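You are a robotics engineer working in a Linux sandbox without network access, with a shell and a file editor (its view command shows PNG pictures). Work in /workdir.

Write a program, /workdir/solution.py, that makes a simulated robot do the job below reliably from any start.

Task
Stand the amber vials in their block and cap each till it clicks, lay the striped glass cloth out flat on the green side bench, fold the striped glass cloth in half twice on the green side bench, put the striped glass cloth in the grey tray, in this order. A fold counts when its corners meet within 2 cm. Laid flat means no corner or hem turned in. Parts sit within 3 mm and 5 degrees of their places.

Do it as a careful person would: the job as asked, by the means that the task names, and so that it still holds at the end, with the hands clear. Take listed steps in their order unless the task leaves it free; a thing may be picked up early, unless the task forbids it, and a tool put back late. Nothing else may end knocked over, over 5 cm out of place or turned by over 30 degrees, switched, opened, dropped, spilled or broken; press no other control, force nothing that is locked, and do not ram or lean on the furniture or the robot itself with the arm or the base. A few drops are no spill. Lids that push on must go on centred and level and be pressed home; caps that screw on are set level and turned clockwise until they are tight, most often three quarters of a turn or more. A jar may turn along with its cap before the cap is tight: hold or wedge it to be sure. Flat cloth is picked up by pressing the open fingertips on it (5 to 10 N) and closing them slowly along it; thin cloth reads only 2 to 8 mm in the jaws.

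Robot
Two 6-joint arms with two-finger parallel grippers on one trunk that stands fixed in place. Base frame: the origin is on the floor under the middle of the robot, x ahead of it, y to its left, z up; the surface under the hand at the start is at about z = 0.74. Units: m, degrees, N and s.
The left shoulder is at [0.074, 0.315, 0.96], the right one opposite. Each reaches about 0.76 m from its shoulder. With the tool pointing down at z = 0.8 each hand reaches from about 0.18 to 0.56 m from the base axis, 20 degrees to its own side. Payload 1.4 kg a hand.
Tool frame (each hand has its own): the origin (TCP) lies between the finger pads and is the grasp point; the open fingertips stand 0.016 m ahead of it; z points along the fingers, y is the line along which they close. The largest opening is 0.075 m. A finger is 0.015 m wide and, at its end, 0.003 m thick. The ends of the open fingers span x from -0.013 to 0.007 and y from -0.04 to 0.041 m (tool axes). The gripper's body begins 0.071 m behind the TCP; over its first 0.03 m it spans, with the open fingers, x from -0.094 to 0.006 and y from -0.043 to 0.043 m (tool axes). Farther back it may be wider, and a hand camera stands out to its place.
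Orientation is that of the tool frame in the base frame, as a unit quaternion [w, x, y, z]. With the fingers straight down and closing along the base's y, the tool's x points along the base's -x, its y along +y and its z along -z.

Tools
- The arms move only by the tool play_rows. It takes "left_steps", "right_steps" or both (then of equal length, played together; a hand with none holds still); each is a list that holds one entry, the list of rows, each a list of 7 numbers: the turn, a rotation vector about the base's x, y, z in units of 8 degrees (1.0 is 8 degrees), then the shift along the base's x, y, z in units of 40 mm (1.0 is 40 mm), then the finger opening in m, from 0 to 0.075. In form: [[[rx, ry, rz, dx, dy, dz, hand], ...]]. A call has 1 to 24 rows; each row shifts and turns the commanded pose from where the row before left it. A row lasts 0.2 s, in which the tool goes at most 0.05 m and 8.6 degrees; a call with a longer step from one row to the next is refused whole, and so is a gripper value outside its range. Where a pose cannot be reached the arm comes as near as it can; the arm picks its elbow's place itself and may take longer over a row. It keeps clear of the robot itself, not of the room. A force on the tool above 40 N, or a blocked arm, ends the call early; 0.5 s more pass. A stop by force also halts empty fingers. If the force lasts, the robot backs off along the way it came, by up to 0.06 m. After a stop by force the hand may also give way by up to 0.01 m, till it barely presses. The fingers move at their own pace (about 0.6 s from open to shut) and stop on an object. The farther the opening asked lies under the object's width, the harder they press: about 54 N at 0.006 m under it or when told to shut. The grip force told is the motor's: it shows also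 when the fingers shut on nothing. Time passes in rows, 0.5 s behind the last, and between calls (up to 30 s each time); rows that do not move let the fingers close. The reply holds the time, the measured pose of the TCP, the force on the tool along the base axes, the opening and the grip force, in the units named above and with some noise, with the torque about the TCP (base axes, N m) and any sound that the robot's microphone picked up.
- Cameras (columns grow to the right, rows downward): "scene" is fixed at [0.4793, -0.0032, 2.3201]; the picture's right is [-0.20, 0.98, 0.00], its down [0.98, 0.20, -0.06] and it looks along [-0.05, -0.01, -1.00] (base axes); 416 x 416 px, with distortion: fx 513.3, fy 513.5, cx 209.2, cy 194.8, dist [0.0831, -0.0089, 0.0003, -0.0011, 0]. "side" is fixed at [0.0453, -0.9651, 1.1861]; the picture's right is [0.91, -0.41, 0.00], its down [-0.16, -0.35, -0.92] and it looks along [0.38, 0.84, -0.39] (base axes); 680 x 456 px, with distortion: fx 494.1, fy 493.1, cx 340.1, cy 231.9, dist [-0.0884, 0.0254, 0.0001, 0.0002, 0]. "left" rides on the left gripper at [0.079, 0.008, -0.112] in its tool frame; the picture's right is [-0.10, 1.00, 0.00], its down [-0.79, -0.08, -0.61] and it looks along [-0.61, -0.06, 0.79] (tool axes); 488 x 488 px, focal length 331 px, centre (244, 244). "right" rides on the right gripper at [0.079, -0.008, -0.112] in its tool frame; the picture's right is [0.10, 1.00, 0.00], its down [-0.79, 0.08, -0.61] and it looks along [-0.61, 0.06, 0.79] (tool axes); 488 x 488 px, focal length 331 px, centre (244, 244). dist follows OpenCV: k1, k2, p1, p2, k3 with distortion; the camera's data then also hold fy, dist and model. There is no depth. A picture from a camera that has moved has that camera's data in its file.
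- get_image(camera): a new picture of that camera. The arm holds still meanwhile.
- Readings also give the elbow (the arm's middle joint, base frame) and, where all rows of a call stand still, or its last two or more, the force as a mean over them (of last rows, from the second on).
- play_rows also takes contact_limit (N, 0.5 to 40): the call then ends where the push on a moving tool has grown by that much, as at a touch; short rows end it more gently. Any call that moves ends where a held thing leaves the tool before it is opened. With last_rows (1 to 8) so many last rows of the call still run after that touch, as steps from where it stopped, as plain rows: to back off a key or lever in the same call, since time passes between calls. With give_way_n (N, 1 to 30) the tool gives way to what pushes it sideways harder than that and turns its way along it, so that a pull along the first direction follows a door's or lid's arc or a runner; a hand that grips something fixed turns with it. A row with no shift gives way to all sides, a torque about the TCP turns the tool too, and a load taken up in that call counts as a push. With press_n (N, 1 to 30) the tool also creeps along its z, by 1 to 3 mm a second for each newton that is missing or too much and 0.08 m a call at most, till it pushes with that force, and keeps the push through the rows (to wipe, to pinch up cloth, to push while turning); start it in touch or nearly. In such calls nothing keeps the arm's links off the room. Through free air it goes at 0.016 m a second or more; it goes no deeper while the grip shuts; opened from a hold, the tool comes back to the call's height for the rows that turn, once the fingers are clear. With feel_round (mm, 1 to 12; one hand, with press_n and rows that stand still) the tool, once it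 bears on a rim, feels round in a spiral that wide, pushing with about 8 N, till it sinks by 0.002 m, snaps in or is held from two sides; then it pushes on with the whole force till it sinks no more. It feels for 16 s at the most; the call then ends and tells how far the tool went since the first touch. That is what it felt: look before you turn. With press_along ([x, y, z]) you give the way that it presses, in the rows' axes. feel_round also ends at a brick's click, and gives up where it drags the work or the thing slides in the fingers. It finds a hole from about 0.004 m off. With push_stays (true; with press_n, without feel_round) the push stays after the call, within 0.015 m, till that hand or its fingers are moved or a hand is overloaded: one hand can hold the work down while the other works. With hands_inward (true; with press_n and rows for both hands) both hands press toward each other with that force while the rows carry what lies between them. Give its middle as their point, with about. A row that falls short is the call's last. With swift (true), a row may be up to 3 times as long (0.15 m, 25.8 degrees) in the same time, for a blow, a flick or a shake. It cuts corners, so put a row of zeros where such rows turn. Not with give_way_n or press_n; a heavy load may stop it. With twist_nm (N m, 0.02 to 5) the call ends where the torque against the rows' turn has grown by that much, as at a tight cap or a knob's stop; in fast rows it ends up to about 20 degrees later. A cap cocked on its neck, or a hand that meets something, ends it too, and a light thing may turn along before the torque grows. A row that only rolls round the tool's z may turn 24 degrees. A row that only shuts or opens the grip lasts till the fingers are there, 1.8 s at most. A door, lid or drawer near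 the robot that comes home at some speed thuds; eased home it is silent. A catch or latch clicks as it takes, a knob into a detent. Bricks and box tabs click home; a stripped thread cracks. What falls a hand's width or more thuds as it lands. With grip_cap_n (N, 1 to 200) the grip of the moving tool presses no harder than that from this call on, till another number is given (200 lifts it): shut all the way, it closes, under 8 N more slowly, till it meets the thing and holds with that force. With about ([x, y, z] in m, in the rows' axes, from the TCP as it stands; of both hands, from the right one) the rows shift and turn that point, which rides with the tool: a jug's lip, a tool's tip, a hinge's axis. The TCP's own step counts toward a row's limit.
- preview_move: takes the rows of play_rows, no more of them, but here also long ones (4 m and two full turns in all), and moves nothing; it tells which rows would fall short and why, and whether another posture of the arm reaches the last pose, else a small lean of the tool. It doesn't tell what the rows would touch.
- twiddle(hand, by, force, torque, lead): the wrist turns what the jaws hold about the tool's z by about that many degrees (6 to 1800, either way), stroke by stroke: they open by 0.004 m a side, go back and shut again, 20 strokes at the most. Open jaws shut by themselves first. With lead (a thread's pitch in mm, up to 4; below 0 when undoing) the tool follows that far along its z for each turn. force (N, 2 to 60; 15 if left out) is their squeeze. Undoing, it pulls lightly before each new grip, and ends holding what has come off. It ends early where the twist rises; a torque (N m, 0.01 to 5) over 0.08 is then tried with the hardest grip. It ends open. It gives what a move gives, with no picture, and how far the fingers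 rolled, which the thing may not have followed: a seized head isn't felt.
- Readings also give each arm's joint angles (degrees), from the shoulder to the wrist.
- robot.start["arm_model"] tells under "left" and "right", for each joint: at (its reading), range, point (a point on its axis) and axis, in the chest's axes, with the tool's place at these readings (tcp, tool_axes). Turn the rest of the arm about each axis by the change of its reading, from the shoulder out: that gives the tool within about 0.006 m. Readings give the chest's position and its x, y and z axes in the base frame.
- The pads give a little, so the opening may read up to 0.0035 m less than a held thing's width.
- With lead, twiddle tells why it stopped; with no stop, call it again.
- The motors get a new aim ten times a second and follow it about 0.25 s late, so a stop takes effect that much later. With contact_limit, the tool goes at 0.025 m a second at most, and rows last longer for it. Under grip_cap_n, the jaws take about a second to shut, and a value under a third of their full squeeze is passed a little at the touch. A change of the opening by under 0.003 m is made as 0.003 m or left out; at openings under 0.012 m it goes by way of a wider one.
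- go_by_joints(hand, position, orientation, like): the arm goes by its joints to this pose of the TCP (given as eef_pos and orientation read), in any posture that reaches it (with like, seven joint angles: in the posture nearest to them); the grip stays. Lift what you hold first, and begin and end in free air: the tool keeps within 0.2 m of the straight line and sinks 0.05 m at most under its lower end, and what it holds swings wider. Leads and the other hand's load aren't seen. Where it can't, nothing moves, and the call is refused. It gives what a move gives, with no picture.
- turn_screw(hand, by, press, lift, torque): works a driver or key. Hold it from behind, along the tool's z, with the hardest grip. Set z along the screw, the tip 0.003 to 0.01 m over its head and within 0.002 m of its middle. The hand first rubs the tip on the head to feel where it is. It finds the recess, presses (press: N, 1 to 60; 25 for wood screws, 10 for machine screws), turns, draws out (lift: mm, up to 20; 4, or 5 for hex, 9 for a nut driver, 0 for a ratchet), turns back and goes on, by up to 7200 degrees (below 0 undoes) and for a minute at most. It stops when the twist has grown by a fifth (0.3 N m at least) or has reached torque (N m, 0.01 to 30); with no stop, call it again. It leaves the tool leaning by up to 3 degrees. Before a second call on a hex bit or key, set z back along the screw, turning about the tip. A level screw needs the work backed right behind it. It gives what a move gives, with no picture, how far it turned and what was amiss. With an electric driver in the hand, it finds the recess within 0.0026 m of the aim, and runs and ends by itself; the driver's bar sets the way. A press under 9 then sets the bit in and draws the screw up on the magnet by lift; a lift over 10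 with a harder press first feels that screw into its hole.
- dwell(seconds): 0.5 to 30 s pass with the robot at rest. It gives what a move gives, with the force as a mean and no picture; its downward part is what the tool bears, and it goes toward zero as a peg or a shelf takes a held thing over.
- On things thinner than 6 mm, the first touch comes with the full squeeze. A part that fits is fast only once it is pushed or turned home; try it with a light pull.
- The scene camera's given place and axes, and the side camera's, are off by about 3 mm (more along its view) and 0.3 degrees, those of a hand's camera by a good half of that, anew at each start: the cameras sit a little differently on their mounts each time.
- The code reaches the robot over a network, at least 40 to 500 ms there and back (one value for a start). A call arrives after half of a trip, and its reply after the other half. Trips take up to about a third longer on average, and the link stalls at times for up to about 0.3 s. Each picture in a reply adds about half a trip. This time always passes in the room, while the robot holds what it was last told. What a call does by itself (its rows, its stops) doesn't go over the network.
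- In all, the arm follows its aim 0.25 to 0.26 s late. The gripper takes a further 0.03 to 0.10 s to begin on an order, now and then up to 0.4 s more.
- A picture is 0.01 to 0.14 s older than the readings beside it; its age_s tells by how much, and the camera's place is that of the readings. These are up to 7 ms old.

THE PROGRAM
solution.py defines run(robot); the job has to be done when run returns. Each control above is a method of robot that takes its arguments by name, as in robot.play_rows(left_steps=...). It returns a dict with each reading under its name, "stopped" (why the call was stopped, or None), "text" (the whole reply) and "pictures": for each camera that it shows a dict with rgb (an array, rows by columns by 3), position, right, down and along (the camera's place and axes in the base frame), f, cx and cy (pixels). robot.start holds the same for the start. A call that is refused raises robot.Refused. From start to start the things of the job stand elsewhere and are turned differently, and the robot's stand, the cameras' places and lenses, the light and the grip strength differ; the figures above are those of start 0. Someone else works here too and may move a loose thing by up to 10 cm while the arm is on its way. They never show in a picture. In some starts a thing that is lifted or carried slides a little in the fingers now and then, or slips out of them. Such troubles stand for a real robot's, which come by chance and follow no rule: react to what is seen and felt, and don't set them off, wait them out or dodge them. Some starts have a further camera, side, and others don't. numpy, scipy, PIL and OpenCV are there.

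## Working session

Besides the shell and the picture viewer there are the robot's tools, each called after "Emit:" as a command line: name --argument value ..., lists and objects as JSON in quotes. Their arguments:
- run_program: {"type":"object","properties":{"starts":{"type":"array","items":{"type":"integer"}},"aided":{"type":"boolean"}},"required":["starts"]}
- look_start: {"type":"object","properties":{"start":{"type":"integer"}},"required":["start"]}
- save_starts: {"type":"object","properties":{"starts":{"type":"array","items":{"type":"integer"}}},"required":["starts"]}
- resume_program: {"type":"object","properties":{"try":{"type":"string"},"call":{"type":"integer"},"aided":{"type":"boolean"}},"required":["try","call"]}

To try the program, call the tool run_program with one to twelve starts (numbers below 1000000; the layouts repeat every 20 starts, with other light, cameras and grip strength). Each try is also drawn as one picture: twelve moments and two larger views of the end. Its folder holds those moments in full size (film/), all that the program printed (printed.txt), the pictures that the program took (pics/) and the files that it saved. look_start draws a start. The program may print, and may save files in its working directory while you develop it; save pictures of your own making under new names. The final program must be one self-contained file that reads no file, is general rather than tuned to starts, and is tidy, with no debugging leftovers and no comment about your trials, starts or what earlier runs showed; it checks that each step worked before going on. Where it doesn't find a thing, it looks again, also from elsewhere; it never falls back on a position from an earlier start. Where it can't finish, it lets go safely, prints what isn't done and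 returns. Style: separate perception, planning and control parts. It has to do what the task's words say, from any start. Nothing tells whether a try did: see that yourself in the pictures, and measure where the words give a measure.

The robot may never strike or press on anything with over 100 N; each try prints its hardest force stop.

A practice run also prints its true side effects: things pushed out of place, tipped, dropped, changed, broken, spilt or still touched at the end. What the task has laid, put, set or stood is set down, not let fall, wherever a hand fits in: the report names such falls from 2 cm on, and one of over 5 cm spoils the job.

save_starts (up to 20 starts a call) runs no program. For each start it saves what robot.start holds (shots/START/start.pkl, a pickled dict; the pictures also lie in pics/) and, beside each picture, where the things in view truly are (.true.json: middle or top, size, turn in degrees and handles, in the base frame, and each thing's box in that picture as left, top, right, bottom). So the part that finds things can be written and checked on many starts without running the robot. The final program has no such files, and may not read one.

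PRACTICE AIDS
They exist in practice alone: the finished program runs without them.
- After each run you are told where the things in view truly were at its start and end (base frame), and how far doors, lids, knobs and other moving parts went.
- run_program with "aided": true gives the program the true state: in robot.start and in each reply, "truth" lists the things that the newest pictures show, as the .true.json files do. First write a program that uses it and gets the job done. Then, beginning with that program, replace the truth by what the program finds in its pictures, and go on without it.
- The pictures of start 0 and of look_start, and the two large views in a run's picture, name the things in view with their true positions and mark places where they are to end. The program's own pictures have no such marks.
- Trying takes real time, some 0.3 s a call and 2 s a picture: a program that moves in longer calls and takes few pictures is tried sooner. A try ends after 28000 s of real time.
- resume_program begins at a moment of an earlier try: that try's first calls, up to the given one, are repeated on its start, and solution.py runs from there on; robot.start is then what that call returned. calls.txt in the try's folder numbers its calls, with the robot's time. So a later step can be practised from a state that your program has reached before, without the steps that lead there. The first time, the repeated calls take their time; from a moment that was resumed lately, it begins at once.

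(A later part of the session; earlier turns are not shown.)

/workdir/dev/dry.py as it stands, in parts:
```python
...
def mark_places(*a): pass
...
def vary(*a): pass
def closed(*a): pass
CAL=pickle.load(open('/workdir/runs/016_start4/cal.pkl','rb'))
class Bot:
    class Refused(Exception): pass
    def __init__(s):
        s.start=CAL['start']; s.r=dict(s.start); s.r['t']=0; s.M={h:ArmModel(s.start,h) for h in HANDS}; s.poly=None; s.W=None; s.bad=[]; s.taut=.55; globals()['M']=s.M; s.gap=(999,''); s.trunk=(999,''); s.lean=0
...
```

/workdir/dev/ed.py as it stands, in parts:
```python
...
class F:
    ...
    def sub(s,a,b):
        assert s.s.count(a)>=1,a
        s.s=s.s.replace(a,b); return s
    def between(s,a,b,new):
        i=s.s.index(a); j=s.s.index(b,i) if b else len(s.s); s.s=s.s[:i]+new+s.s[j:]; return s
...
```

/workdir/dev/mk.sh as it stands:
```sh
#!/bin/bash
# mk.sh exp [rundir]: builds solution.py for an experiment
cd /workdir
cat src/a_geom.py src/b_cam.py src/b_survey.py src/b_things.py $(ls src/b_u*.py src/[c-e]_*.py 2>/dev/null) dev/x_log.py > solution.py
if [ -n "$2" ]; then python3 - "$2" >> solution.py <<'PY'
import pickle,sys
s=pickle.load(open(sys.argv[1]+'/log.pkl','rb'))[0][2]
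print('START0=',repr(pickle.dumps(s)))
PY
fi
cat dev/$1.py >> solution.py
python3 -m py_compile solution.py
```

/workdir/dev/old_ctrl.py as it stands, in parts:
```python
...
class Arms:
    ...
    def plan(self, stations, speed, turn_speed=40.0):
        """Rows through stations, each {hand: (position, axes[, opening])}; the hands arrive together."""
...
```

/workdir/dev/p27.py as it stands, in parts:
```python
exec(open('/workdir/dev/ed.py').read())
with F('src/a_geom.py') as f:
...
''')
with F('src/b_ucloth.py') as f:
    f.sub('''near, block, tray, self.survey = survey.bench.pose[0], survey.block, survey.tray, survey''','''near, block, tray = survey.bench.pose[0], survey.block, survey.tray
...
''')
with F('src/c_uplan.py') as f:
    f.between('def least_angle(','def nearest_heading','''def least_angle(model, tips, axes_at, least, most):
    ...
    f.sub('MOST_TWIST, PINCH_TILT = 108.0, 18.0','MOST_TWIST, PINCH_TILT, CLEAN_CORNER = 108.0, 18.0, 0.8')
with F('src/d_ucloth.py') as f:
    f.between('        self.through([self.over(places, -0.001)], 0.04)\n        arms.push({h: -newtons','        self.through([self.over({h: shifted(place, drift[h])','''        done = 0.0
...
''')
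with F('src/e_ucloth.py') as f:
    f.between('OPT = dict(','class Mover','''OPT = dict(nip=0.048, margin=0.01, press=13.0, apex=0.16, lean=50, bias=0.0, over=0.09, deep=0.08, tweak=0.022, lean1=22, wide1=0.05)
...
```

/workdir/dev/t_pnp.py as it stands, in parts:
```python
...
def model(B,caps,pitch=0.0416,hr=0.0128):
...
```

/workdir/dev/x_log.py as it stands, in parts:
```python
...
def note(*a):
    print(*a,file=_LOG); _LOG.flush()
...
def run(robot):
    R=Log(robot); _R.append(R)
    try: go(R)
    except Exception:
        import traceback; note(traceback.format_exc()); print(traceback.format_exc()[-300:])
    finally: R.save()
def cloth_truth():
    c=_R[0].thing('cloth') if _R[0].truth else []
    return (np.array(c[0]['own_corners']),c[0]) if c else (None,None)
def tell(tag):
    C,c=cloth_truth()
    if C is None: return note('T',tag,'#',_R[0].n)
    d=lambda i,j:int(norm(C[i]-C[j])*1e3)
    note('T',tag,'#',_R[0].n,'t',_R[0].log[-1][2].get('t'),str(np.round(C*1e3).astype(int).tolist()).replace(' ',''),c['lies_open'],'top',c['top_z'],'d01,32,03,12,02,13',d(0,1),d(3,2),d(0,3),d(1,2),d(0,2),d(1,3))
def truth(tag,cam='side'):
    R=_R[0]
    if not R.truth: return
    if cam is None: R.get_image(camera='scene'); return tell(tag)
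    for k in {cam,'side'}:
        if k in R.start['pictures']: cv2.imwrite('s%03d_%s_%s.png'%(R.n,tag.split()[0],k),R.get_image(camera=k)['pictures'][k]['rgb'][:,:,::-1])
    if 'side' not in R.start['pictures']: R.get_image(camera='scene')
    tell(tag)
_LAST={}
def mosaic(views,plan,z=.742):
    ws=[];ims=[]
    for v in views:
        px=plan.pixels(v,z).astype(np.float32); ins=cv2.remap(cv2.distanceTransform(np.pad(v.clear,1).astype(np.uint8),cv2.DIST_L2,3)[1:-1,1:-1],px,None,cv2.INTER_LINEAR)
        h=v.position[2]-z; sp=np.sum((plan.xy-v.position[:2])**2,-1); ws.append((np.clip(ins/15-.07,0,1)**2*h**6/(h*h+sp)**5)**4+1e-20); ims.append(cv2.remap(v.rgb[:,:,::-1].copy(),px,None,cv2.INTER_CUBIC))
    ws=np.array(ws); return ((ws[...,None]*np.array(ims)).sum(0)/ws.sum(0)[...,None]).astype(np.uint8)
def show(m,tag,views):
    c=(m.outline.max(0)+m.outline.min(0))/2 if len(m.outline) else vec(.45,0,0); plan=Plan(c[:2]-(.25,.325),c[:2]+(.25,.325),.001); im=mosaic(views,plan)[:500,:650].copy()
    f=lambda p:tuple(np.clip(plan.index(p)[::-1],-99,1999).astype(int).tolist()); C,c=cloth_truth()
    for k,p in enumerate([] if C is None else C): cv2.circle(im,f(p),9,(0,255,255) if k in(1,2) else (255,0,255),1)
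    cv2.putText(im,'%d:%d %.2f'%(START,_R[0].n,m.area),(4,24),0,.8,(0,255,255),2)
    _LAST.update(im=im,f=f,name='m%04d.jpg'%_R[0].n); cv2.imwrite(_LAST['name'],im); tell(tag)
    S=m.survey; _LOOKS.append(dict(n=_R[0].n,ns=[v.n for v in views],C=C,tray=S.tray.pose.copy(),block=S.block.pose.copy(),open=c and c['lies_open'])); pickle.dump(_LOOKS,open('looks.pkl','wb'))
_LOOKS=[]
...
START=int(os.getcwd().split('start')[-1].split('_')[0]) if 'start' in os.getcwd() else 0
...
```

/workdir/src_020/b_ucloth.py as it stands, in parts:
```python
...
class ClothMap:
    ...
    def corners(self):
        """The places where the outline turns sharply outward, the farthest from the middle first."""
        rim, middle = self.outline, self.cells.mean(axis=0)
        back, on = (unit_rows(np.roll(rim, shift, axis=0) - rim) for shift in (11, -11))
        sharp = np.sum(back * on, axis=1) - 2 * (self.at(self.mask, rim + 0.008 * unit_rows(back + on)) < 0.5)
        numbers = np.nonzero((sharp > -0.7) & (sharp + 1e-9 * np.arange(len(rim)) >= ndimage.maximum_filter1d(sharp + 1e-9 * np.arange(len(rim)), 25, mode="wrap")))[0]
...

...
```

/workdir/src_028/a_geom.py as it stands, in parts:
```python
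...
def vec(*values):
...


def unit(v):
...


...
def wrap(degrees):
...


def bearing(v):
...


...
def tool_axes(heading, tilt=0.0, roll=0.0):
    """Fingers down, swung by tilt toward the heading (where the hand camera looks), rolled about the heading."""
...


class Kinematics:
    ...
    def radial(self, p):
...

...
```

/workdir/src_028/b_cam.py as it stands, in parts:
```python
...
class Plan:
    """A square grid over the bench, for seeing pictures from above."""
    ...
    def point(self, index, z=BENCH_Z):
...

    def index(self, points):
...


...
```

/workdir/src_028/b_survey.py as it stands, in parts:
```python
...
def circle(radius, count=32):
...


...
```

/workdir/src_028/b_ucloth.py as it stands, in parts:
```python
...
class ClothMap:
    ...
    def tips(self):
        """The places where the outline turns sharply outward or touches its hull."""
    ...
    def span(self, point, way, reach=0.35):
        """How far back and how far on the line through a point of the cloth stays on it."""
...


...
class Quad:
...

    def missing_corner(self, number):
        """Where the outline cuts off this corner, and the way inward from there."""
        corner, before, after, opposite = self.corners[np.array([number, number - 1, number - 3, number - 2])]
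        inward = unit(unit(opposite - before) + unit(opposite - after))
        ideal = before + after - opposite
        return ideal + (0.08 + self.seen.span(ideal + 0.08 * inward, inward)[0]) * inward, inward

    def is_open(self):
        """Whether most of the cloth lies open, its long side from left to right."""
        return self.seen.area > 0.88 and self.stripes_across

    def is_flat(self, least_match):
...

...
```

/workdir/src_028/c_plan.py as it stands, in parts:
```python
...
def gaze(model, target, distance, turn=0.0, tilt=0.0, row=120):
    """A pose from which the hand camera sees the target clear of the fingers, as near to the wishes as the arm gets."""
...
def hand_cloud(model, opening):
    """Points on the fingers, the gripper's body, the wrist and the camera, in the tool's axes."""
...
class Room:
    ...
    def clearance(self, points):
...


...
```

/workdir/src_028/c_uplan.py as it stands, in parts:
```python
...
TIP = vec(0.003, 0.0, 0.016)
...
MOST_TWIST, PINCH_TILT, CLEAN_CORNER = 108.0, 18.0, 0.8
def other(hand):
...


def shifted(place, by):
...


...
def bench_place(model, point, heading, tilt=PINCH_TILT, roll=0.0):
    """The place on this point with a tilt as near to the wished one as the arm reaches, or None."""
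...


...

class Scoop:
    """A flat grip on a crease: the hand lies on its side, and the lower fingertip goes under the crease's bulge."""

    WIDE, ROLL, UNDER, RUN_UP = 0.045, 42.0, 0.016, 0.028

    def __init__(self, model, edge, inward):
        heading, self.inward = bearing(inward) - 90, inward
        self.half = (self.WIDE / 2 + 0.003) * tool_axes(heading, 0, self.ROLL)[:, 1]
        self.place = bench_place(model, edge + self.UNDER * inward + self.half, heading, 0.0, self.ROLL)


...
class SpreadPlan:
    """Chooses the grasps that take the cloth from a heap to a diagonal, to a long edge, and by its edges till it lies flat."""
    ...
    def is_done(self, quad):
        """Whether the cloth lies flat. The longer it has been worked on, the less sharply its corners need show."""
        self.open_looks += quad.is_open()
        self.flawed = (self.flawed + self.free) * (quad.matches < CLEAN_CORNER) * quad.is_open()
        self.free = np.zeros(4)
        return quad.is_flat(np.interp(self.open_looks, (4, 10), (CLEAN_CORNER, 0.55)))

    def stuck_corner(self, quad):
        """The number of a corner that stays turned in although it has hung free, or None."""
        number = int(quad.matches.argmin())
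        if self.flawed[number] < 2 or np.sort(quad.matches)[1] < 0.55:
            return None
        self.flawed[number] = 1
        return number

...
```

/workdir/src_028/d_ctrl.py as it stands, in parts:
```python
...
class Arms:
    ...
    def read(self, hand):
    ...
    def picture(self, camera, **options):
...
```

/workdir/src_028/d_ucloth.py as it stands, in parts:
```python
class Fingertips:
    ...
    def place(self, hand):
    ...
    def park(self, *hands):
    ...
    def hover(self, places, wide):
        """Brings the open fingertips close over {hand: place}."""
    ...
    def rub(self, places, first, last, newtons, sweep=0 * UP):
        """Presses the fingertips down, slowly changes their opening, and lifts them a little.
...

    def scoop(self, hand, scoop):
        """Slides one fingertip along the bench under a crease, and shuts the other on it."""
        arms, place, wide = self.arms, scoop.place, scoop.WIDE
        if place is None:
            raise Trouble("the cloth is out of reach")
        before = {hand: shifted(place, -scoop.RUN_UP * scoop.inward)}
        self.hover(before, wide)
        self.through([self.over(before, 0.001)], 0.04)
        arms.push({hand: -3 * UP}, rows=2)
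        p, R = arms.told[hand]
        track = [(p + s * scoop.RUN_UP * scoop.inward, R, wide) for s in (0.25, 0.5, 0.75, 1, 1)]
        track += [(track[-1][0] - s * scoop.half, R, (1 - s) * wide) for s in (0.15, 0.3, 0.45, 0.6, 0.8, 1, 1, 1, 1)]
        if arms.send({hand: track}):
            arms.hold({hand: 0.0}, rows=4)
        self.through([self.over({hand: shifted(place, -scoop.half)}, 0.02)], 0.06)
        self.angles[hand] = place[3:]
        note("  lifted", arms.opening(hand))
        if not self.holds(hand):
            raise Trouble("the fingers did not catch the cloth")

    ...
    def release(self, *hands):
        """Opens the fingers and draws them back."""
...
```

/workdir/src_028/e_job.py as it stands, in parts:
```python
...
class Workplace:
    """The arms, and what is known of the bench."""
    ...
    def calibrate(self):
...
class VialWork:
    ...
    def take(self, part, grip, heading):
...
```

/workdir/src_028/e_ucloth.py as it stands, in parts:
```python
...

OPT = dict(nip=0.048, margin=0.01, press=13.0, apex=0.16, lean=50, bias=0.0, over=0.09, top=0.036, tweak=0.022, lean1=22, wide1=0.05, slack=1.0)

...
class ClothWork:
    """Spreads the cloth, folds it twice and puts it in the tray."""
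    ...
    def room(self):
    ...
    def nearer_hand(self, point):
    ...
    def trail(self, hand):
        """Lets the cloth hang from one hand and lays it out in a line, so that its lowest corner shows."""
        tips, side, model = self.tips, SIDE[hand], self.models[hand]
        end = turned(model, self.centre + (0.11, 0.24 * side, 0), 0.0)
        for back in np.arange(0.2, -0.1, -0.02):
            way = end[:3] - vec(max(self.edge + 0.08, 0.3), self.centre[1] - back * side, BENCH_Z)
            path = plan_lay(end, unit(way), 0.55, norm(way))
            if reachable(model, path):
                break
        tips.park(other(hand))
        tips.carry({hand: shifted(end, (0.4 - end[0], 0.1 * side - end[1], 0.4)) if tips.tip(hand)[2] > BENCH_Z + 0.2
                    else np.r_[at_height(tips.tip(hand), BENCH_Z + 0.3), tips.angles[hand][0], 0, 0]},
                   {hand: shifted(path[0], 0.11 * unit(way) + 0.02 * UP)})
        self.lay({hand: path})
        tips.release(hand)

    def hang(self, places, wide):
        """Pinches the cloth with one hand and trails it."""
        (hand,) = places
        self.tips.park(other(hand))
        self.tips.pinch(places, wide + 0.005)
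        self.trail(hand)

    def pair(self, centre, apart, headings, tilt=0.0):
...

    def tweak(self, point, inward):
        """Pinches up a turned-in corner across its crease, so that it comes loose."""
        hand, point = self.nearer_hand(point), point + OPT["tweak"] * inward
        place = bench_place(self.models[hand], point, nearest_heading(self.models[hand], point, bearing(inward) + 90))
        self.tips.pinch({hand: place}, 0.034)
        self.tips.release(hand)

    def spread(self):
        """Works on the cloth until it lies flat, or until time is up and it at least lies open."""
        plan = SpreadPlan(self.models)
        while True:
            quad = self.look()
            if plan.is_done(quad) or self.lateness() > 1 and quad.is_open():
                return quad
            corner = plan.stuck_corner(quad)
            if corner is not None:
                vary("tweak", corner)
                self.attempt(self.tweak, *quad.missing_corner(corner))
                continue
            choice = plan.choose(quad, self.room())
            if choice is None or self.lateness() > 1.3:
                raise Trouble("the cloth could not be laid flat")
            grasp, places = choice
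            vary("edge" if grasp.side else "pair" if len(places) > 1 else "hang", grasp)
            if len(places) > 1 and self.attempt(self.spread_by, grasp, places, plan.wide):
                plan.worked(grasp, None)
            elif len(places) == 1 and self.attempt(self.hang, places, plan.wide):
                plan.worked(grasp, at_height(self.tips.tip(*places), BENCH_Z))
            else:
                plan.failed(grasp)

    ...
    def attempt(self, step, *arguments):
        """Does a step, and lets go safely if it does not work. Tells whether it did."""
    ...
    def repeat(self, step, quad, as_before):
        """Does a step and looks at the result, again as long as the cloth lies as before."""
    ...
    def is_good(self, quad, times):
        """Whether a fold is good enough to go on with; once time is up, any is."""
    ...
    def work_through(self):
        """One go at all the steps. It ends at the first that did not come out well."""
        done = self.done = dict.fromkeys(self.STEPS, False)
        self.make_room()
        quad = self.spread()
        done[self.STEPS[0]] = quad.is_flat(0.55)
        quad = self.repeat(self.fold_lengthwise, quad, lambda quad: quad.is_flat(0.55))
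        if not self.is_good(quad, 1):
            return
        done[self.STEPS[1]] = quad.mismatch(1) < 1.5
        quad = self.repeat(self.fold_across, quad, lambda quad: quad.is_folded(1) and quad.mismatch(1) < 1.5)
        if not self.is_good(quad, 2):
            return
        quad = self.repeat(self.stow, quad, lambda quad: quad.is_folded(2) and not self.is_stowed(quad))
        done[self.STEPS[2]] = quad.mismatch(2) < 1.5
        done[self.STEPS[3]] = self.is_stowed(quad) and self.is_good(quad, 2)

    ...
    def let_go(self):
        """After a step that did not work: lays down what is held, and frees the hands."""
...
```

View /workdir/dev/m0.png

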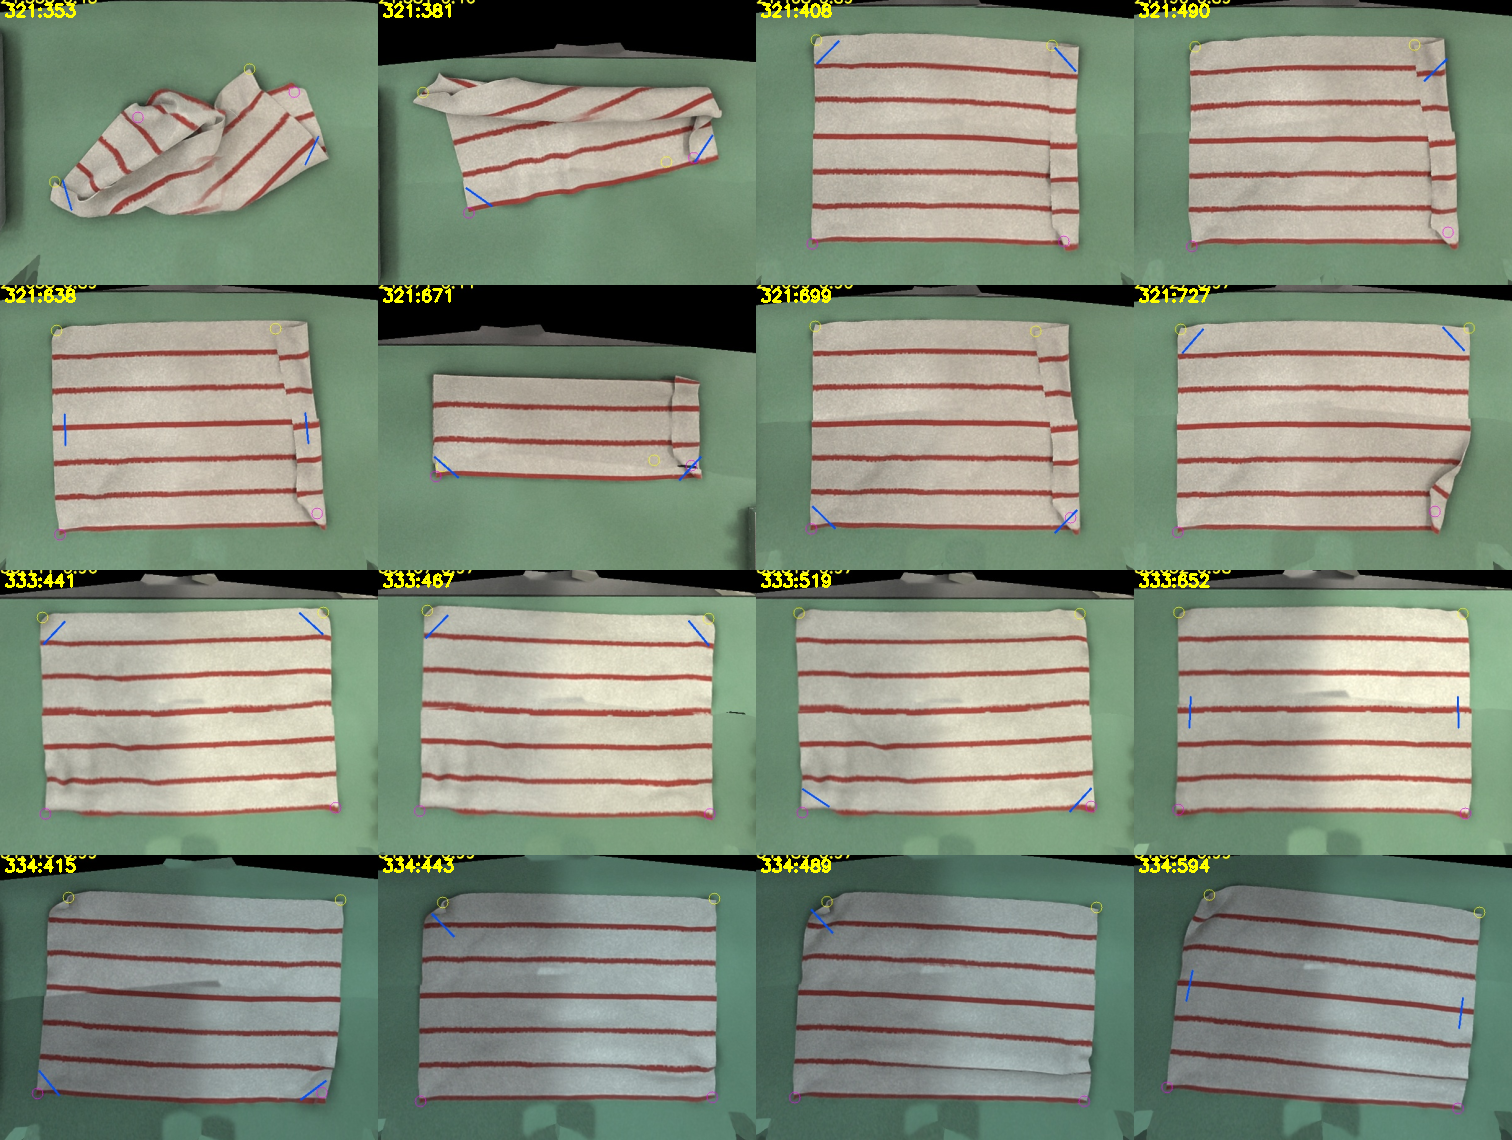

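```bash
cd /workdir && ls runs/028_start326/s*.png runs/028_start33[0368]/s*.png runs/028_start32[0129]/s*.png | grep -E "turned|laid" | sed 's/runs.028_start//' | tr '\n' ' '; python3 - <<'E'
import cv2,glob,numpy as np
rows=[]
for s in (326,330,338,336,329):
    d='/workdir/runs/028_start%d/'%s; r=[]
    for pat in ('s*_turned_right.png','s*_laid_left.png','s*_turned_side.png','s*_laid_side.png'):
        f=sorted(glob.glob(d+pat))
        if not f: r.append(np.zeros((300,380,3),np.uint8)); continue
        im=cv2.imread(f[0])
        if 'side' in pat: im=cv2.resize(im[130:290,220:423],(380,300),interpolation=cv2.INTER_CUBIC)
        else: im=cv2.resize(im[50:435],(380,300),interpolation=cv2.INTER_AREA)
        cv2.putText(im,str(s),(4,16),0,.55,(0,255,255),2); r.append(im)
    rows.append(np.hstack(r))
cv2.imwrite('/workdir/dev/m0.png',np.vstack(rows))
E
```

```text
320/s690_turned_side.png 320/s691_turned_right.png 320/s694_laid_side.png 320/s695_laid_left.png 320/s732_laid_side.png 320/s733_laid_right.png 321/s935_turned_side.png 321/s936_turned_right.png 321/s939_laid_side.png 321/s940_laid_left.png 321/s978_laid_side.png 321/s979_laid_right.png 322/s641_turned_right.png 322/s642_turned_side.png 322/s646_laid_side.png 322/s647_laid_left.png 322/s688_laid_right.png 322/s689_laid_side.png 326/s808_turned_right.png 326/s809_turned_side.png 326/s813_laid_left.png 326/s814_laid_side.png 326/s853_laid_right.png 326/s854_laid_side.png 329/s562_turned_right.png 329/s563_turned_side.png 329/s565_laid_left.png 329/s566_laid_side.png 330/s464_turned_right.png 330/s465_turned_side.png 330/s469_laid_left.png 330/s470_laid_side.png 330/s510_laid_right.png 330/s511_laid_side.png 333/s681_turned_right.png 333/s682_turned_side.png 333/s686_laid_side.png 333/s687_laid_left.png 333/s723_laid_right.png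 333/s724_laid_side.png 336/s592_turned_right.png 336/s593_turned_side.png 336/s597_laid_left.png 336/s598_laid_side.png 336/s631_laid_right.png 336/s632_laid_side.png 338/s636_turned_right.png 338/s637_turned_side.png 338/s641_laid_side.png 338/s642_laid_left.png 338/s675_laid_right.png 338/s676_laid_side.png 
```

View /workdir/dev/m0.png

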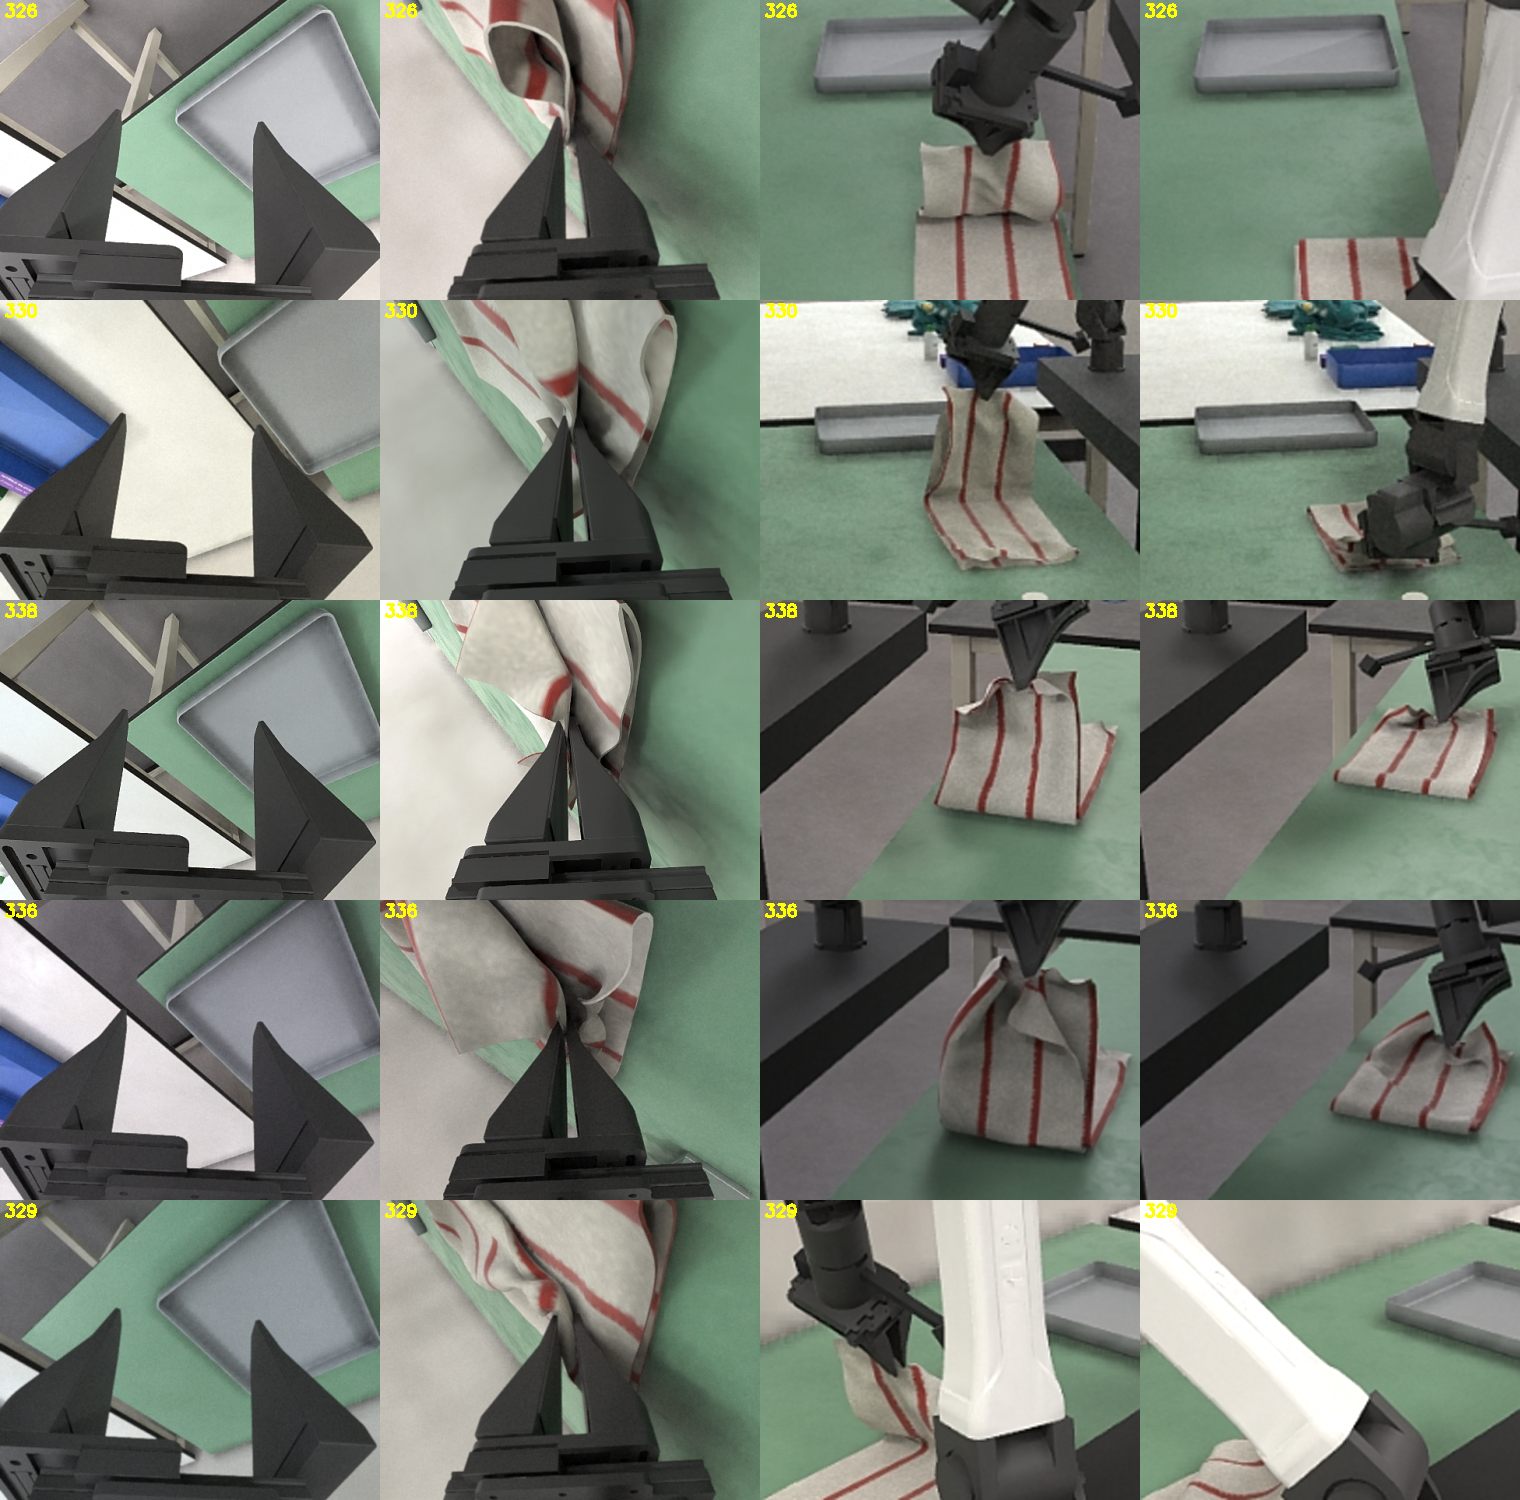

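```bash
cd /workdir && cat src/c_plan.py | sed -n 1,152p; sed -n 80,120p dev/dry.py
```

```text
# =====================================================================================================
# Planning: paths, views and grips
# =====================================================================================================

def line(model, start, end, count):
    """Poses from start to end: straight where the arm can, else by way of its joints."""
    (p0, R0), (p1, R1) = start, end
    turn, parts = rotvec(R1 @ R0.T), np.arange(1, count + 1) / count
    poses = [(p0 + (p1 - p0) * s, rot(turn * s) @ R0) for s in parts]
    if min(model.margin(p, R) for p, R in poses) < min(model.margin(p0, R0), model.margin(p1, R1), 1.5) - 0.2:
        q0, q1 = model.joints(p0, R0), model.joints(p1, R1)
        poses = [model.pose(q0 + (q1 - q0) * s) for s in parts]
    return poses


def plan_rows(models, poses, jaws, stations, speed, turn_speed=38.0):
    """One (position, axes, opening) per row and hand, from the present poses through the stations."""
    hands = [h for h in HANDS if any(h in station for station in stations)]
    tracks, jaws = {h: [] for h in hands}, dict(jaws)
    for station in stations:
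        goals = {h: (np.asarray(station[h][0], float), station[h][1]) if h in station else poses[h] for h in hands}
        jaws.update({h: station[h][2] for h in station if len(station[h]) > 2})
        count = 1
        while True:
            lines = {h: line(models[h], poses[h], goals[h], count) for h in hands}
            excess = max(max(norm(b[0] - a[0]) / speed, np.degrees(norm(rotvec(b[1] @ a[1].T))) / turn_speed)
                         for h in hands for a, b in zip([poses[h]] + lines[h], lines[h])) / 0.2
            if excess <= 1.0 or count > 200:
                break
            count = max(count + 1, int(np.ceil(count * excess)))
        for h in hands:
            tracks[h] += [(p, R, jaws[h]) for p, R in lines[h]]
        poses = goals
    return tracks


def lookout(model, outward, heading):
    """A high pose near the arm's base, turned this many degrees to the arm's own side."""
    side = np.sign(model.base[1])
    return at_height(model.base, 1.0) + 0.22 * direction(side * outward), tool_axes(side * heading, 5)


def gaze(model, target, distance, turn=0.0, tilt=0.0, row=120):
    """A pose from which the hand camera sees the target clear of the fingers, as near to the wishes as the arm gets."""
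    sight = model.seat[1] @ unit([0, (row - 244) / 331, 1])
    options = [(abs(t - tilt) + 0.3 * abs(a - turn), t, a) for t in range(-20, 61, 4) for a in turn + np.arange(-90, 91, 15)]
    for _, t, a in sorted(options):
        R = tool_axes(model.radial(target) + a, t)
        p = target - R @ (distance * sight + model.seat[0])
        if p[2] > BENCH_Z + 0.10 and model.margin(p, R) > 3 and model.distance(p) > 0.17:
            return p, R
    return None


def hand_cloud(model, opening):
    """Points on the fingers, the gripper's body, the wrist and the camera, in the tool's axes."""
    corners = gripper_slabs(opening).reshape(-1, 2, 2, 2, 3)
    steps = [np.array([(1 - s, s) for s in np.linspace(0, 1, n)]) for n in (4, 5, 2)]
    points = np.einsum("ai,bj,ck,nijkx->nabcx", *steps, corners).reshape(-1, 3)
    wrist = [circle(0.036, 10)[0] + (0, 0, z) for z in (-0.1, -0.13, -0.16)]
    camera = model.seat[0] + np.array(np.meshgrid(*[(-0.013, 0.013)] * 3)).reshape(3, -1).T
    rod = np.linspace(model.seat[0], (0.02, 0, model.seat[0][2]), 5) + (0, 0, 0.008)
    return np.vstack([points, *wrist, camera, rod])


class Room:
    """What a hand must keep clear of: posts (x, y, radius, top) on the bench, and the wall behind it."""

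    def __init__(self, posts, survey):
        self.posts, self.wall = np.array(posts, float).reshape(-1, 4), survey.bench.pose[0] + BENCH_DEPTH
        self.on_bench = lambda spot: survey.ends[0] + 0.06 < spot[1] < survey.ends[1] - 0.06

    def clearance(self, points):
        beside = np.linalg.norm(points[:, None, :2] - self.posts[:, :2], axis=2) - self.posts[:, 2]
        return min(np.maximum(beside, 2 * (points[:, 2:] - self.posts[:, 3])).min(initial=1.0), self.wall - points[:, 0].max())


class Grip:
    """How an upright part is held: the tool's tilt, and the part's foot in the tool's axes."""

    def __init__(self, kind, tilt):
        sine, cosine = np.sin(np.radians(tilt)), np.cos(np.radians(tilt))
        point = vec(-0.002, 0, 0.007) if kind is VIAL else vec(0.0005, 0, 0.0105)
        height = 0.035 if kind is VIAL else 0.002 + 0.0055 * cosine + 0.0065 * abs(sine)
        self.kind, self.tilt, self.foot = kind, tilt, point + height * vec(sine, 0, cosine)
        self.wide, self.loose = 2 * kind.radius + 0.016, 2 * kind.radius + 0.007

    def pose(self, foot, heading):
        R = tool_axes(heading, self.tilt)
        return foot - R @ self.foot, R

    def placed(self, tool):
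        """Foot and axis of the part when the tool has this pose."""
        return tool[0] + tool[1] @ self.foot, tool[1] @ tool_axes(0, self.tilt)[2]

    def see(self, view):
        """Measures how the part sits in the fingers. Tells whether it was made out."""
        (p, R), (foot, axis), kind = view.tool, self.placed(view.tool), self.kind
        best = kind.fit(view, foot, axis, R, (0.0012, 0.0005, 0.0005, 0.006))
        if best[2] < 0.7:
            pivot = p + R @ vec(0, 0, 0.009)
            tries = [(pivot + turn @ (foot - pivot) + R @ shift, turn @ axis)
                     for turn in (rot(lean * R[:, 1]) for lean in (0, -0.2, 0.2, -0.4, 0.4))
                     for shift in ((0, 0, 0), (0, 0, 0.005), (0, 0, 0.01), (-0.005, 0, 0), (0.005, 0, 0))]
            slid = max((kind.fit(view, *start, R, (0.003, 0.0005, 0.003, 0.1)) for start in tries), key=lambda fit: fit[2])
            best = slid if slid[2] > best[2] + 0.25 else best
        note("  held", (R.T @ (best[0] - p) - self.foot) * 1e3, "lean %.1f" % np.degrees(np.cross(axis, best[1]) @ R[:, 1]), "%.2f" % best[2])
        if best[2] > 0.45:
            axis = R.T @ best[1]
            self.foot, self.tilt = R.T @ (best[0] - p), float(np.degrees(np.arctan2(-axis[0], -axis[2])))
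        view.hide(kind.hull(*self.placed(view.tool)), 3)
        return best[2] > 0.45

    def best_heading(self, model, foot, opening, room, across=None):
        """(cost, heading) of the best way to hold the hand at a part that stands here, if given across the block."""
        cloud, best = hand_cloud(model, opening), (np.inf, None)
        wish, most, space = (model.radial(foot), 130, 0.012) if across is None else (across, 40, 0.006)
        for turn in sorted(range(-most, most + 1, 10), key=abs):
            p, R = self.pose(foot, wish + turn)
            cost = 0.01 * abs(turn)
            margin = min(model.margin(p + z * UP, R) for z in (0.0, 0.085))
            if cost < best[0] and margin > 1.5:
                points = p + cloud @ R.T
                gap = min(room.clearance(points), points[cloud[:, 2] < -0.05, 2].min() - BENCH_Z - 0.004)
                best = min(best, (cost + max(6 - margin, 0) / 3 + (3 * max(1 - gap / space, 0)) ** 2, wish + turn))
        return best


def plan_pick(model, kind, source, room, target, across):
    """(cost, grip, heading) for taking a part so that it can also be put on the target, if there is one."""
    best = (np.inf, None, None)
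    for tilt in (5, 0, 10, 15, -5, 20, -10, 25, 30, -15, 35, -20, 40, 45, 50):
        grip, cost = Grip(kind, tilt), abs(tilt - 3) / 15
        if cost < best[0]:
            take, heading = grip.best_heading(model, source, grip.wide, room)
            if target is not None and cost + take < best[0]:
                cost += grip.best_heading(model, target, grip.loose, room, across)[0]
            if cost + take < best[0]:
                best = (cost + take, grip, heading)
    return best


def free_spot(model, grip, room):
    """(foot, heading) for setting a held part down within easy reach and apart from everything."""
    spots = [at_height(model.base, BENCH_Z) + r * direction(a) for r in np.arange(0.26, 0.5, 0.03) for a in range(-50, 51, 8)]
    spots = [(max(0.06 - room.clearance(spot[None] - UP), 0) * 100 + abs(model.distance(spot) - 0.36) * 10, tuple(spot))
             for spot in spots if spot[0] > room.wall - BENCH_DEPTH + 0.05 and room.on_bench(spot)]
    options = [(cost + best[0], spot, best[1]) for cost, spot in sorted(spots)[:12]
               for best in [grip.best_heading(model, vec(*spot), grip.wide, room)] if best[1] is not None]
    return (vec(*min(options)[1]), min(options)[2]) if options else None
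            P=SpreadPlan(W.models); g,pl=P.choose(lookq(c,sx,sy),C.room()); assert P.wide<.04; B.taut=.43
            C.hang(pl,P.wide) if len(pl)==1 else C.spread_by(g,pl,P.wide); B.taut=9
        out.append(attempt(B,'unf1',lambda:unf(C.crease+(.07,0,0),.168,.474))); out.append(attempt(B,'unf2',lambda:unf(C.crease+(.07,.118,0),.174,.237)))
        q=lookq(C.spot(),.336,.474)
        for n in range(4): out.append(attempt(B,'tw%d'%n,lambda:C.tweak(*q.missing_corner(n))))
    out.append(attempt(B,'f1',lambda:C.fold_lengthwise(lookq(C.spot(),.336,.474))))
    mid=C.crease+(.07,0,0)
    out.append(attempt(B,'f2',lambda:C.fold_across(lookq(mid,.168,.474,0,.1))))
    out.append(attempt(B,'stow',lambda:C.stow(lookq(mid+(0,.118,0),.174,.237,0,.1))))
    out.append(attempt(B,'lookt',lambda:C.look('right')))
    if k%2: out.append(attempt(B,'room2',C.make_room))
    out.append(attempt(B,'back',lambda:(C.put_back(C.tray),C.put_back(C.block))))
    print(k,'edge %.2f mid %.2f'%(C.edge,C.centre[1]),'|'.join(out),flush=True)
```

```bash
cd /workdir && python3 - <<'E'
exec(open('/workdir/dev/ed.py').read())
with F('src/c_uplan.py') as f:
    f.sub('''class Scoop:
''','''class Stroke:
    """Draws cloth taut: one fingertip pins it, and the other slides from there along a way to an end."""

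    FIRST, LAST = 0.012, 0.074

    def __init__(self, model, room, end, way):
        self.sweep, self.place, least = (self.LAST - self.FIRST) / 2 * way, None, 12.0
        last, cloud = end - self.LAST / 2 * way, hand_cloud(model, self.LAST)
        for heading in (model.radial(last) + wrap(bearing(way) + turn - model.radial(last)) for turn in (90, -90)):
            places = [bench_place(model, point, heading) for point in (last, last - self.sweep)]
            if all(place is not None for place in places):
                tilt = max((place[4] for place in places), key=lambda tilt: abs(tilt - PINCH_TILT))
                gap = room.clearance(last + (cloud - TIP) @ tool_axes(heading, tilt).T)
                cost = abs(tilt - PINCH_TILT) / 10 + abs(heading - model.radial(last)) / 100 + (4 * max(1 - gap / 0.01, 0)) ** 2
                if cost < least:
                    self.place, least = vec(*(last - self.sweep), heading, tilt, 0), cost


class Scoop:
''')
with F('src/d_ucloth.py') as f:
    f.sub('''    def scoop(self, hand, scoop):
''','''    def iron(self, hand, stroke, newtons):
        mark_places({hand: shifted(stroke.place, stroke.sweep)})
        self.hover({hand: stroke.place}, stroke.FIRST)
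        self.rub({hand: stroke.place}, stroke.FIRST, stroke.LAST, newtons, stroke.sweep)

    def scoop(self, hand, scoop):
''')
with F('src/b_ucloth.py') as f:
    f.between('    def missing_corner(','    def is_open(','''    def true_corner(self, number):
        """Where this corner ought to lie, and the ways out to it along the long and along the short hem."""
        across, along, opposite = self.corners[[3 - number, number ^ 1, number ^ 2]]
        long, short = unit(across - opposite), unit(along - opposite)
        ideal, outward = across + along - opposite, unit(long + short)
        inside = ideal - 0.08 * outward
        rim = inside + self.seen.span(inside, outward)[1] * outward
        return rim + np.clip((ideal - rim) @ outward, 0.005, 0.035) * outward, long, short

''')
with F('src/e_ucloth.py') as f:
    f.between('    def tweak(','    def spread(self)','''    def iron(self, hand, end, ways):
        """Strokes the cloth toward this end, along the first of the ways that the hand can take."""
        for stroke in (Stroke(self.models[hand], self.room(), end, unit(way)) for way in ways):
            if stroke.place is not None:
                note("  stroke", np.round(stroke.place[3:5]), round(bearing(stroke.sweep)))
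                return self.tips.iron(hand, stroke, OPT["iron"])

    def iron_corner(self, corner, long, short):
        """Strokes a corner outward, along both hems and between them."""
        hand = self.nearer_hand(corner)
        self.tips.park(other(hand))
        strokes = dict(hem=(corner - 0.04 * short - 0.004 * long, short, long), short=(corner - 0.004 * long, short, long),
                       diag=(corner + 0.002 * (long + short), long + short, long), long=(corner - 0.004 * short, long, short))
        closeup(self, hand, corner, "before")
        for name in OPT["order"]:
            end, way, aside = strokes[name]
            self.iron(hand, end, [way + slant * aside for slant in (0.15, 0.35, 0.55, 0.75)])
            closeup(self, hand, corner, name)

''')
    f.sub('''                vary("tweak", corner)
                self.attempt(self.tweak, *quad.missing_corner(corner))''','''                vary("iron", corner)
                self.attempt(self.iron_corner, *quad.true_corner(corner))''')
    f.sub('''        tips.release(hand)

    def stow(''','''        tips.release(hand)
        self.laid = hem, back, quad.corners[3]

    def iron_fold(self, quad):
        hem, back, corner = self.laid
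        along = unit(corner - hem)
        self.iron("left", corner + OPT["inside"] * back - 0.002 * along, [along - OPT["slant"] * back])

    def stow(''')
    f.sub('''        if not self.is_good(quad, 2):
            return
''','''        if not self.is_good(quad, 2):
            return
        quad = self.repeat(self.iron_fold, quad, lambda quad: False)
''')
    f.sub('tweak=0.022,','iron=10.0, inside=0.015, slant=0.0, order=(),')
    f.sub('apex=0.16, lean=50, bias=0.0, over=0.09','apex=0.12, lean=55, bias=0.012, over=0.08')
with F('src/c_uplan.py') as f:
    f.sub('''        if self.flawed[number] < 2 or np.sort(quad.matches)[1] < 0.55:
            return None
        self.flawed[number] = 1
''','''        if self.flawed[number] < 1 or np.sort(quad.matches)[2] < 0.55:
            return None
        self.flawed[number] -= 0.5 + (self.flawed[number] < 1.2)
''')
    f.sub("self.flawed = (self.flawed + self.free) *","self.flawed = np.where(self.free, 1.5, self.flawed) *")
    f.sub("number = int(quad.matches.argmin())","number = int(np.argmin(np.where(self.flawed >= 1, quad.matches, 2)))")
s=open('dev/x_log.py').read()
s+='''
def closeup(C,hand,point,tag):
    pose=gaze(C.models[hand],point,.25,-C.models[hand].radial(point),0,120)
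    if pose is None: return
    C.tips.go({hand:pose}); v=C.arms.picture(hand); plan=Plan(point[:2]-.11,point[:2]+.11,.0005); im=mosaic([v],plan)[:436,:436].copy(); T,c=cloth_truth()
    for k,p in enumerate([] if T is None else T): cv2.circle(im,tuple(np.clip(plan.index(p)[::-1],-99,1999).astype(int).tolist()),14,(0,255,255) if k in(1,2) else (255,0,255),1)
    cv2.drawMarker(im,(220,220),(255,80,0),0,10); cv2.putText(im,'%d:%d %s'%(START,_R[0].n,tag),(4,24),0,.8,(0,255,255),2); cv2.imwrite('c%04d.jpg'%_R[0].n,im); tell('close-'+tag)
'''
open('dev/x_log.py','w').write(s)
open('dev/e29.py','w').write('''import traceback
RNG=np.random.default_rng(START)
class Late(Exception): pass
def now(): return [l[2]['t'] for l in _R[0].log if l[2].get('t') is not None][-1]
LIMIT=[1700]
KEYS=dict(fold_across=dict(apex=[.10,.13],bias=[.014]),stow={},iron=dict(iron=[6,10,16]),iron_fold=dict(iron=[4,8],inside=[.012,.02],slant=[0,.3]),fold_lengthwise={})
NAMES=dict(fold_lengthwise='FOLD 1',fold_across='FOLD 2',stow='STOW',iron='TWEAK',iron_fold='AGAIN')
def vary(tag,g):
    if tag in KEYS:
        OPT.update({k:float(RNG.choice(v)) for k,v in KEYS[tag].items()}); note(NAMES[tag],{k:OPT[k] for k in KEYS[tag]},g if g is not None else '')
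        blocks=[['hem','short'],['diag'],['long']]; OPT['order']=sum([blocks[i] for i in RNG.permutation(3)],[])
        if tag!='iron': return
    if now()>LIMIT[0]: raise Late()
    if tag!='iron': note('V',tag,dict(side=int(g.side),merit=round(float(g.merit),1),m=[round(float(t.match),2) for t in g.tips.values()]))
def tell_quad(q): note('Q %.2f'%q.seen.area,np.round(q.sides*1e3),np.round(q.matches,2),'%.0f %.0f'%(q.bulge*1e3,q.dent*1e3),'flat' if q.is_flat(.8) else '')
_done=SpreadPlan.is_done
SpreadPlan.is_done=lambda s,q:(_done(s,q) and q.is_flat(.8)) or (s.open_looks>8 and q.is_open())
def go(R):
    W=Workplace(R); W.calibrate()
    C=ClothWork(W); C.block.home=W.survey.block.pose; C.TIME_ALLOWED=1e5; OPT['slack']=4.0; LIMIT[0]=now()+760; cycle=START; crashes=0
    try:
        while now()<LIMIT[0]-260:
            cycle+=1; note('CYCLE',cycle-START,now())
            try: C.attempt(C.work_through)
            except Late: raise
            except Exception:
                note('CRASH',traceback.format_exc()); crashes+=1
                if crashes>3: break
                C.let_go()
            note('DONE',[int(v) for v in C.done.values()])
    except Late: pass
''')
s=open('dev/dry.py').read()
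s=s.replace("for n in range(4): out.append(attempt(B,'tw%d'%n,lambda:C.tweak(*q.missing_corner(n))))","OPT['order']=['hem','short','diag','long']\n        for n in range(4): out.append(attempt(B,'tw%d'%n,lambda:C.iron_corner(*q.true_corner(n))))")
s=s.replace("def closed(*a): pass","def closed(*a): pass\ndef closeup(*a): pass\nif os.environ.get('NOTE'):\n    def note(*a):\n        if a[0].strip()==os.environ['NOTE']: print(*a[1:],end='; ')")
s=s.replace("    out.append(attempt(B,'stow'","    out.append(attempt(B,'if',lambda:C.iron_fold(None)))\n    out.append(attempt(B,'stow'")
open('dev/dry.py','w').write(s)
E
sed -n '/def is_done/,/def best_of/p' src/c_uplan.py; NOTE=stroke timeout 550 python3 dev/dry.py 18 10
```

```text
    def is_done(self, quad):
        """Whether the cloth lies flat. The longer it has been worked on, the less sharply its corners need show."""
        self.open_looks += quad.is_open()
        self.flawed = np.where(self.free, 1.5, self.flawed) * (quad.matches < CLEAN_CORNER) * quad.is_open()
        self.free = np.zeros(4)
        return quad.is_flat(np.interp(self.open_looks, (4, 10), (CLEAN_CORNER, 0.55)))

    def stuck_corner(self, quad):
        """The number of a corner that stays turned in although it has hung free, or None."""
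        number = int(np.argmin(np.where(self.flawed >= 1, quad.matches, 2)))
        if self.flawed[number] < 1 or np.sort(quad.matches)[2] < 0.55:
            return None
        self.flawed[number] -= 0.5 + (self.flawed[number] < 1.2)
        return number

    def best_of(self, grasps, room):
[-98.  18.] 172; [-98.  18.] 172; [41. 17.] 131; [ 9. 12.] 99; [99. 18.] -171; [99. 18.] -171; [-41.  18.] -131; [-8. 16.] -98; [82. 18.] -8; [71. 37.] -19; [41. 28.] -49; [ 9. 29.] -81; [-81.  18.] 9; [-70.  36.] 20; [-41.  26.] 49; [-8. 26.] 82; [88. 18.] -2; 18 edge 0.29 mid 0.02  room 33s g352 t258 l20 | hang 40s g146 t231 l80 | diag 40s g210 t310 l55 | edge1 42s g186 t310 l69 | edge-1 42s g185 t218 l32 | unf1 48s g189 t218 l37 | unf2 43s g147 t230 l80 | tw0 52s g269 t291 l18 | tw1 54s g385 t263 l18 | tw2 48s g407 t271 l37 | tw3 52s g458 t400 l37 | f1 33s g218 t264 l33 | f2 35s g191 t211 l58 | if 13s g467 t401 l57 | stow 56s g193 t211 l42 | lookt 14s g360 t281 l24 | back 34s g380 t294 l21 
[82. 18.] 172; [-98.  22.] 172; [41.  2.] 131; [9. 1.] 99; [99. 18.] -171; [99. 18.] -171; [139.  18.] -131; [-8.  6.] -98; [82. 18.] -8; [82. 26.] -8; [41. 21.] -49; [ 9. 26.] -81; [-81.  18.] 9; [-81.  18.] 9; [-41.  18.] 49; [-8. 18.] 82; [89. 18.] -1; 10 edge 0.19 mid 0.08  room 21s g352 t258 l36 | hang 39s g64 t198 l88 | diag 40s g213 t225 l53 | edge1 44s g175 t226 l68 | edge-1 43s g204 t202 l25 | unf1 41s g191 t202 l32 | unf2 39s g186 t177@5/trai187/lay170:4/5 l69 | tw0 57s g265 t324 l22 | tw1 53s g352 t260 l18 | tw2 48s g377 t263 l26 | tw3 51s g426 t385 l26 | f1 33s g214 t226 l30 | f2 33s g175 t188@look147/view133:6/7 l56 | if 13s g462 t385 l56 | stow 56s g176 t187@look159/view133:0/10 l42 | lookt 14s g351 t260 l24 | back 36s g334 t257 l35 
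```

```bash
cd /workdir && bash dev/mk.sh e29
```

```text
(no output)
```

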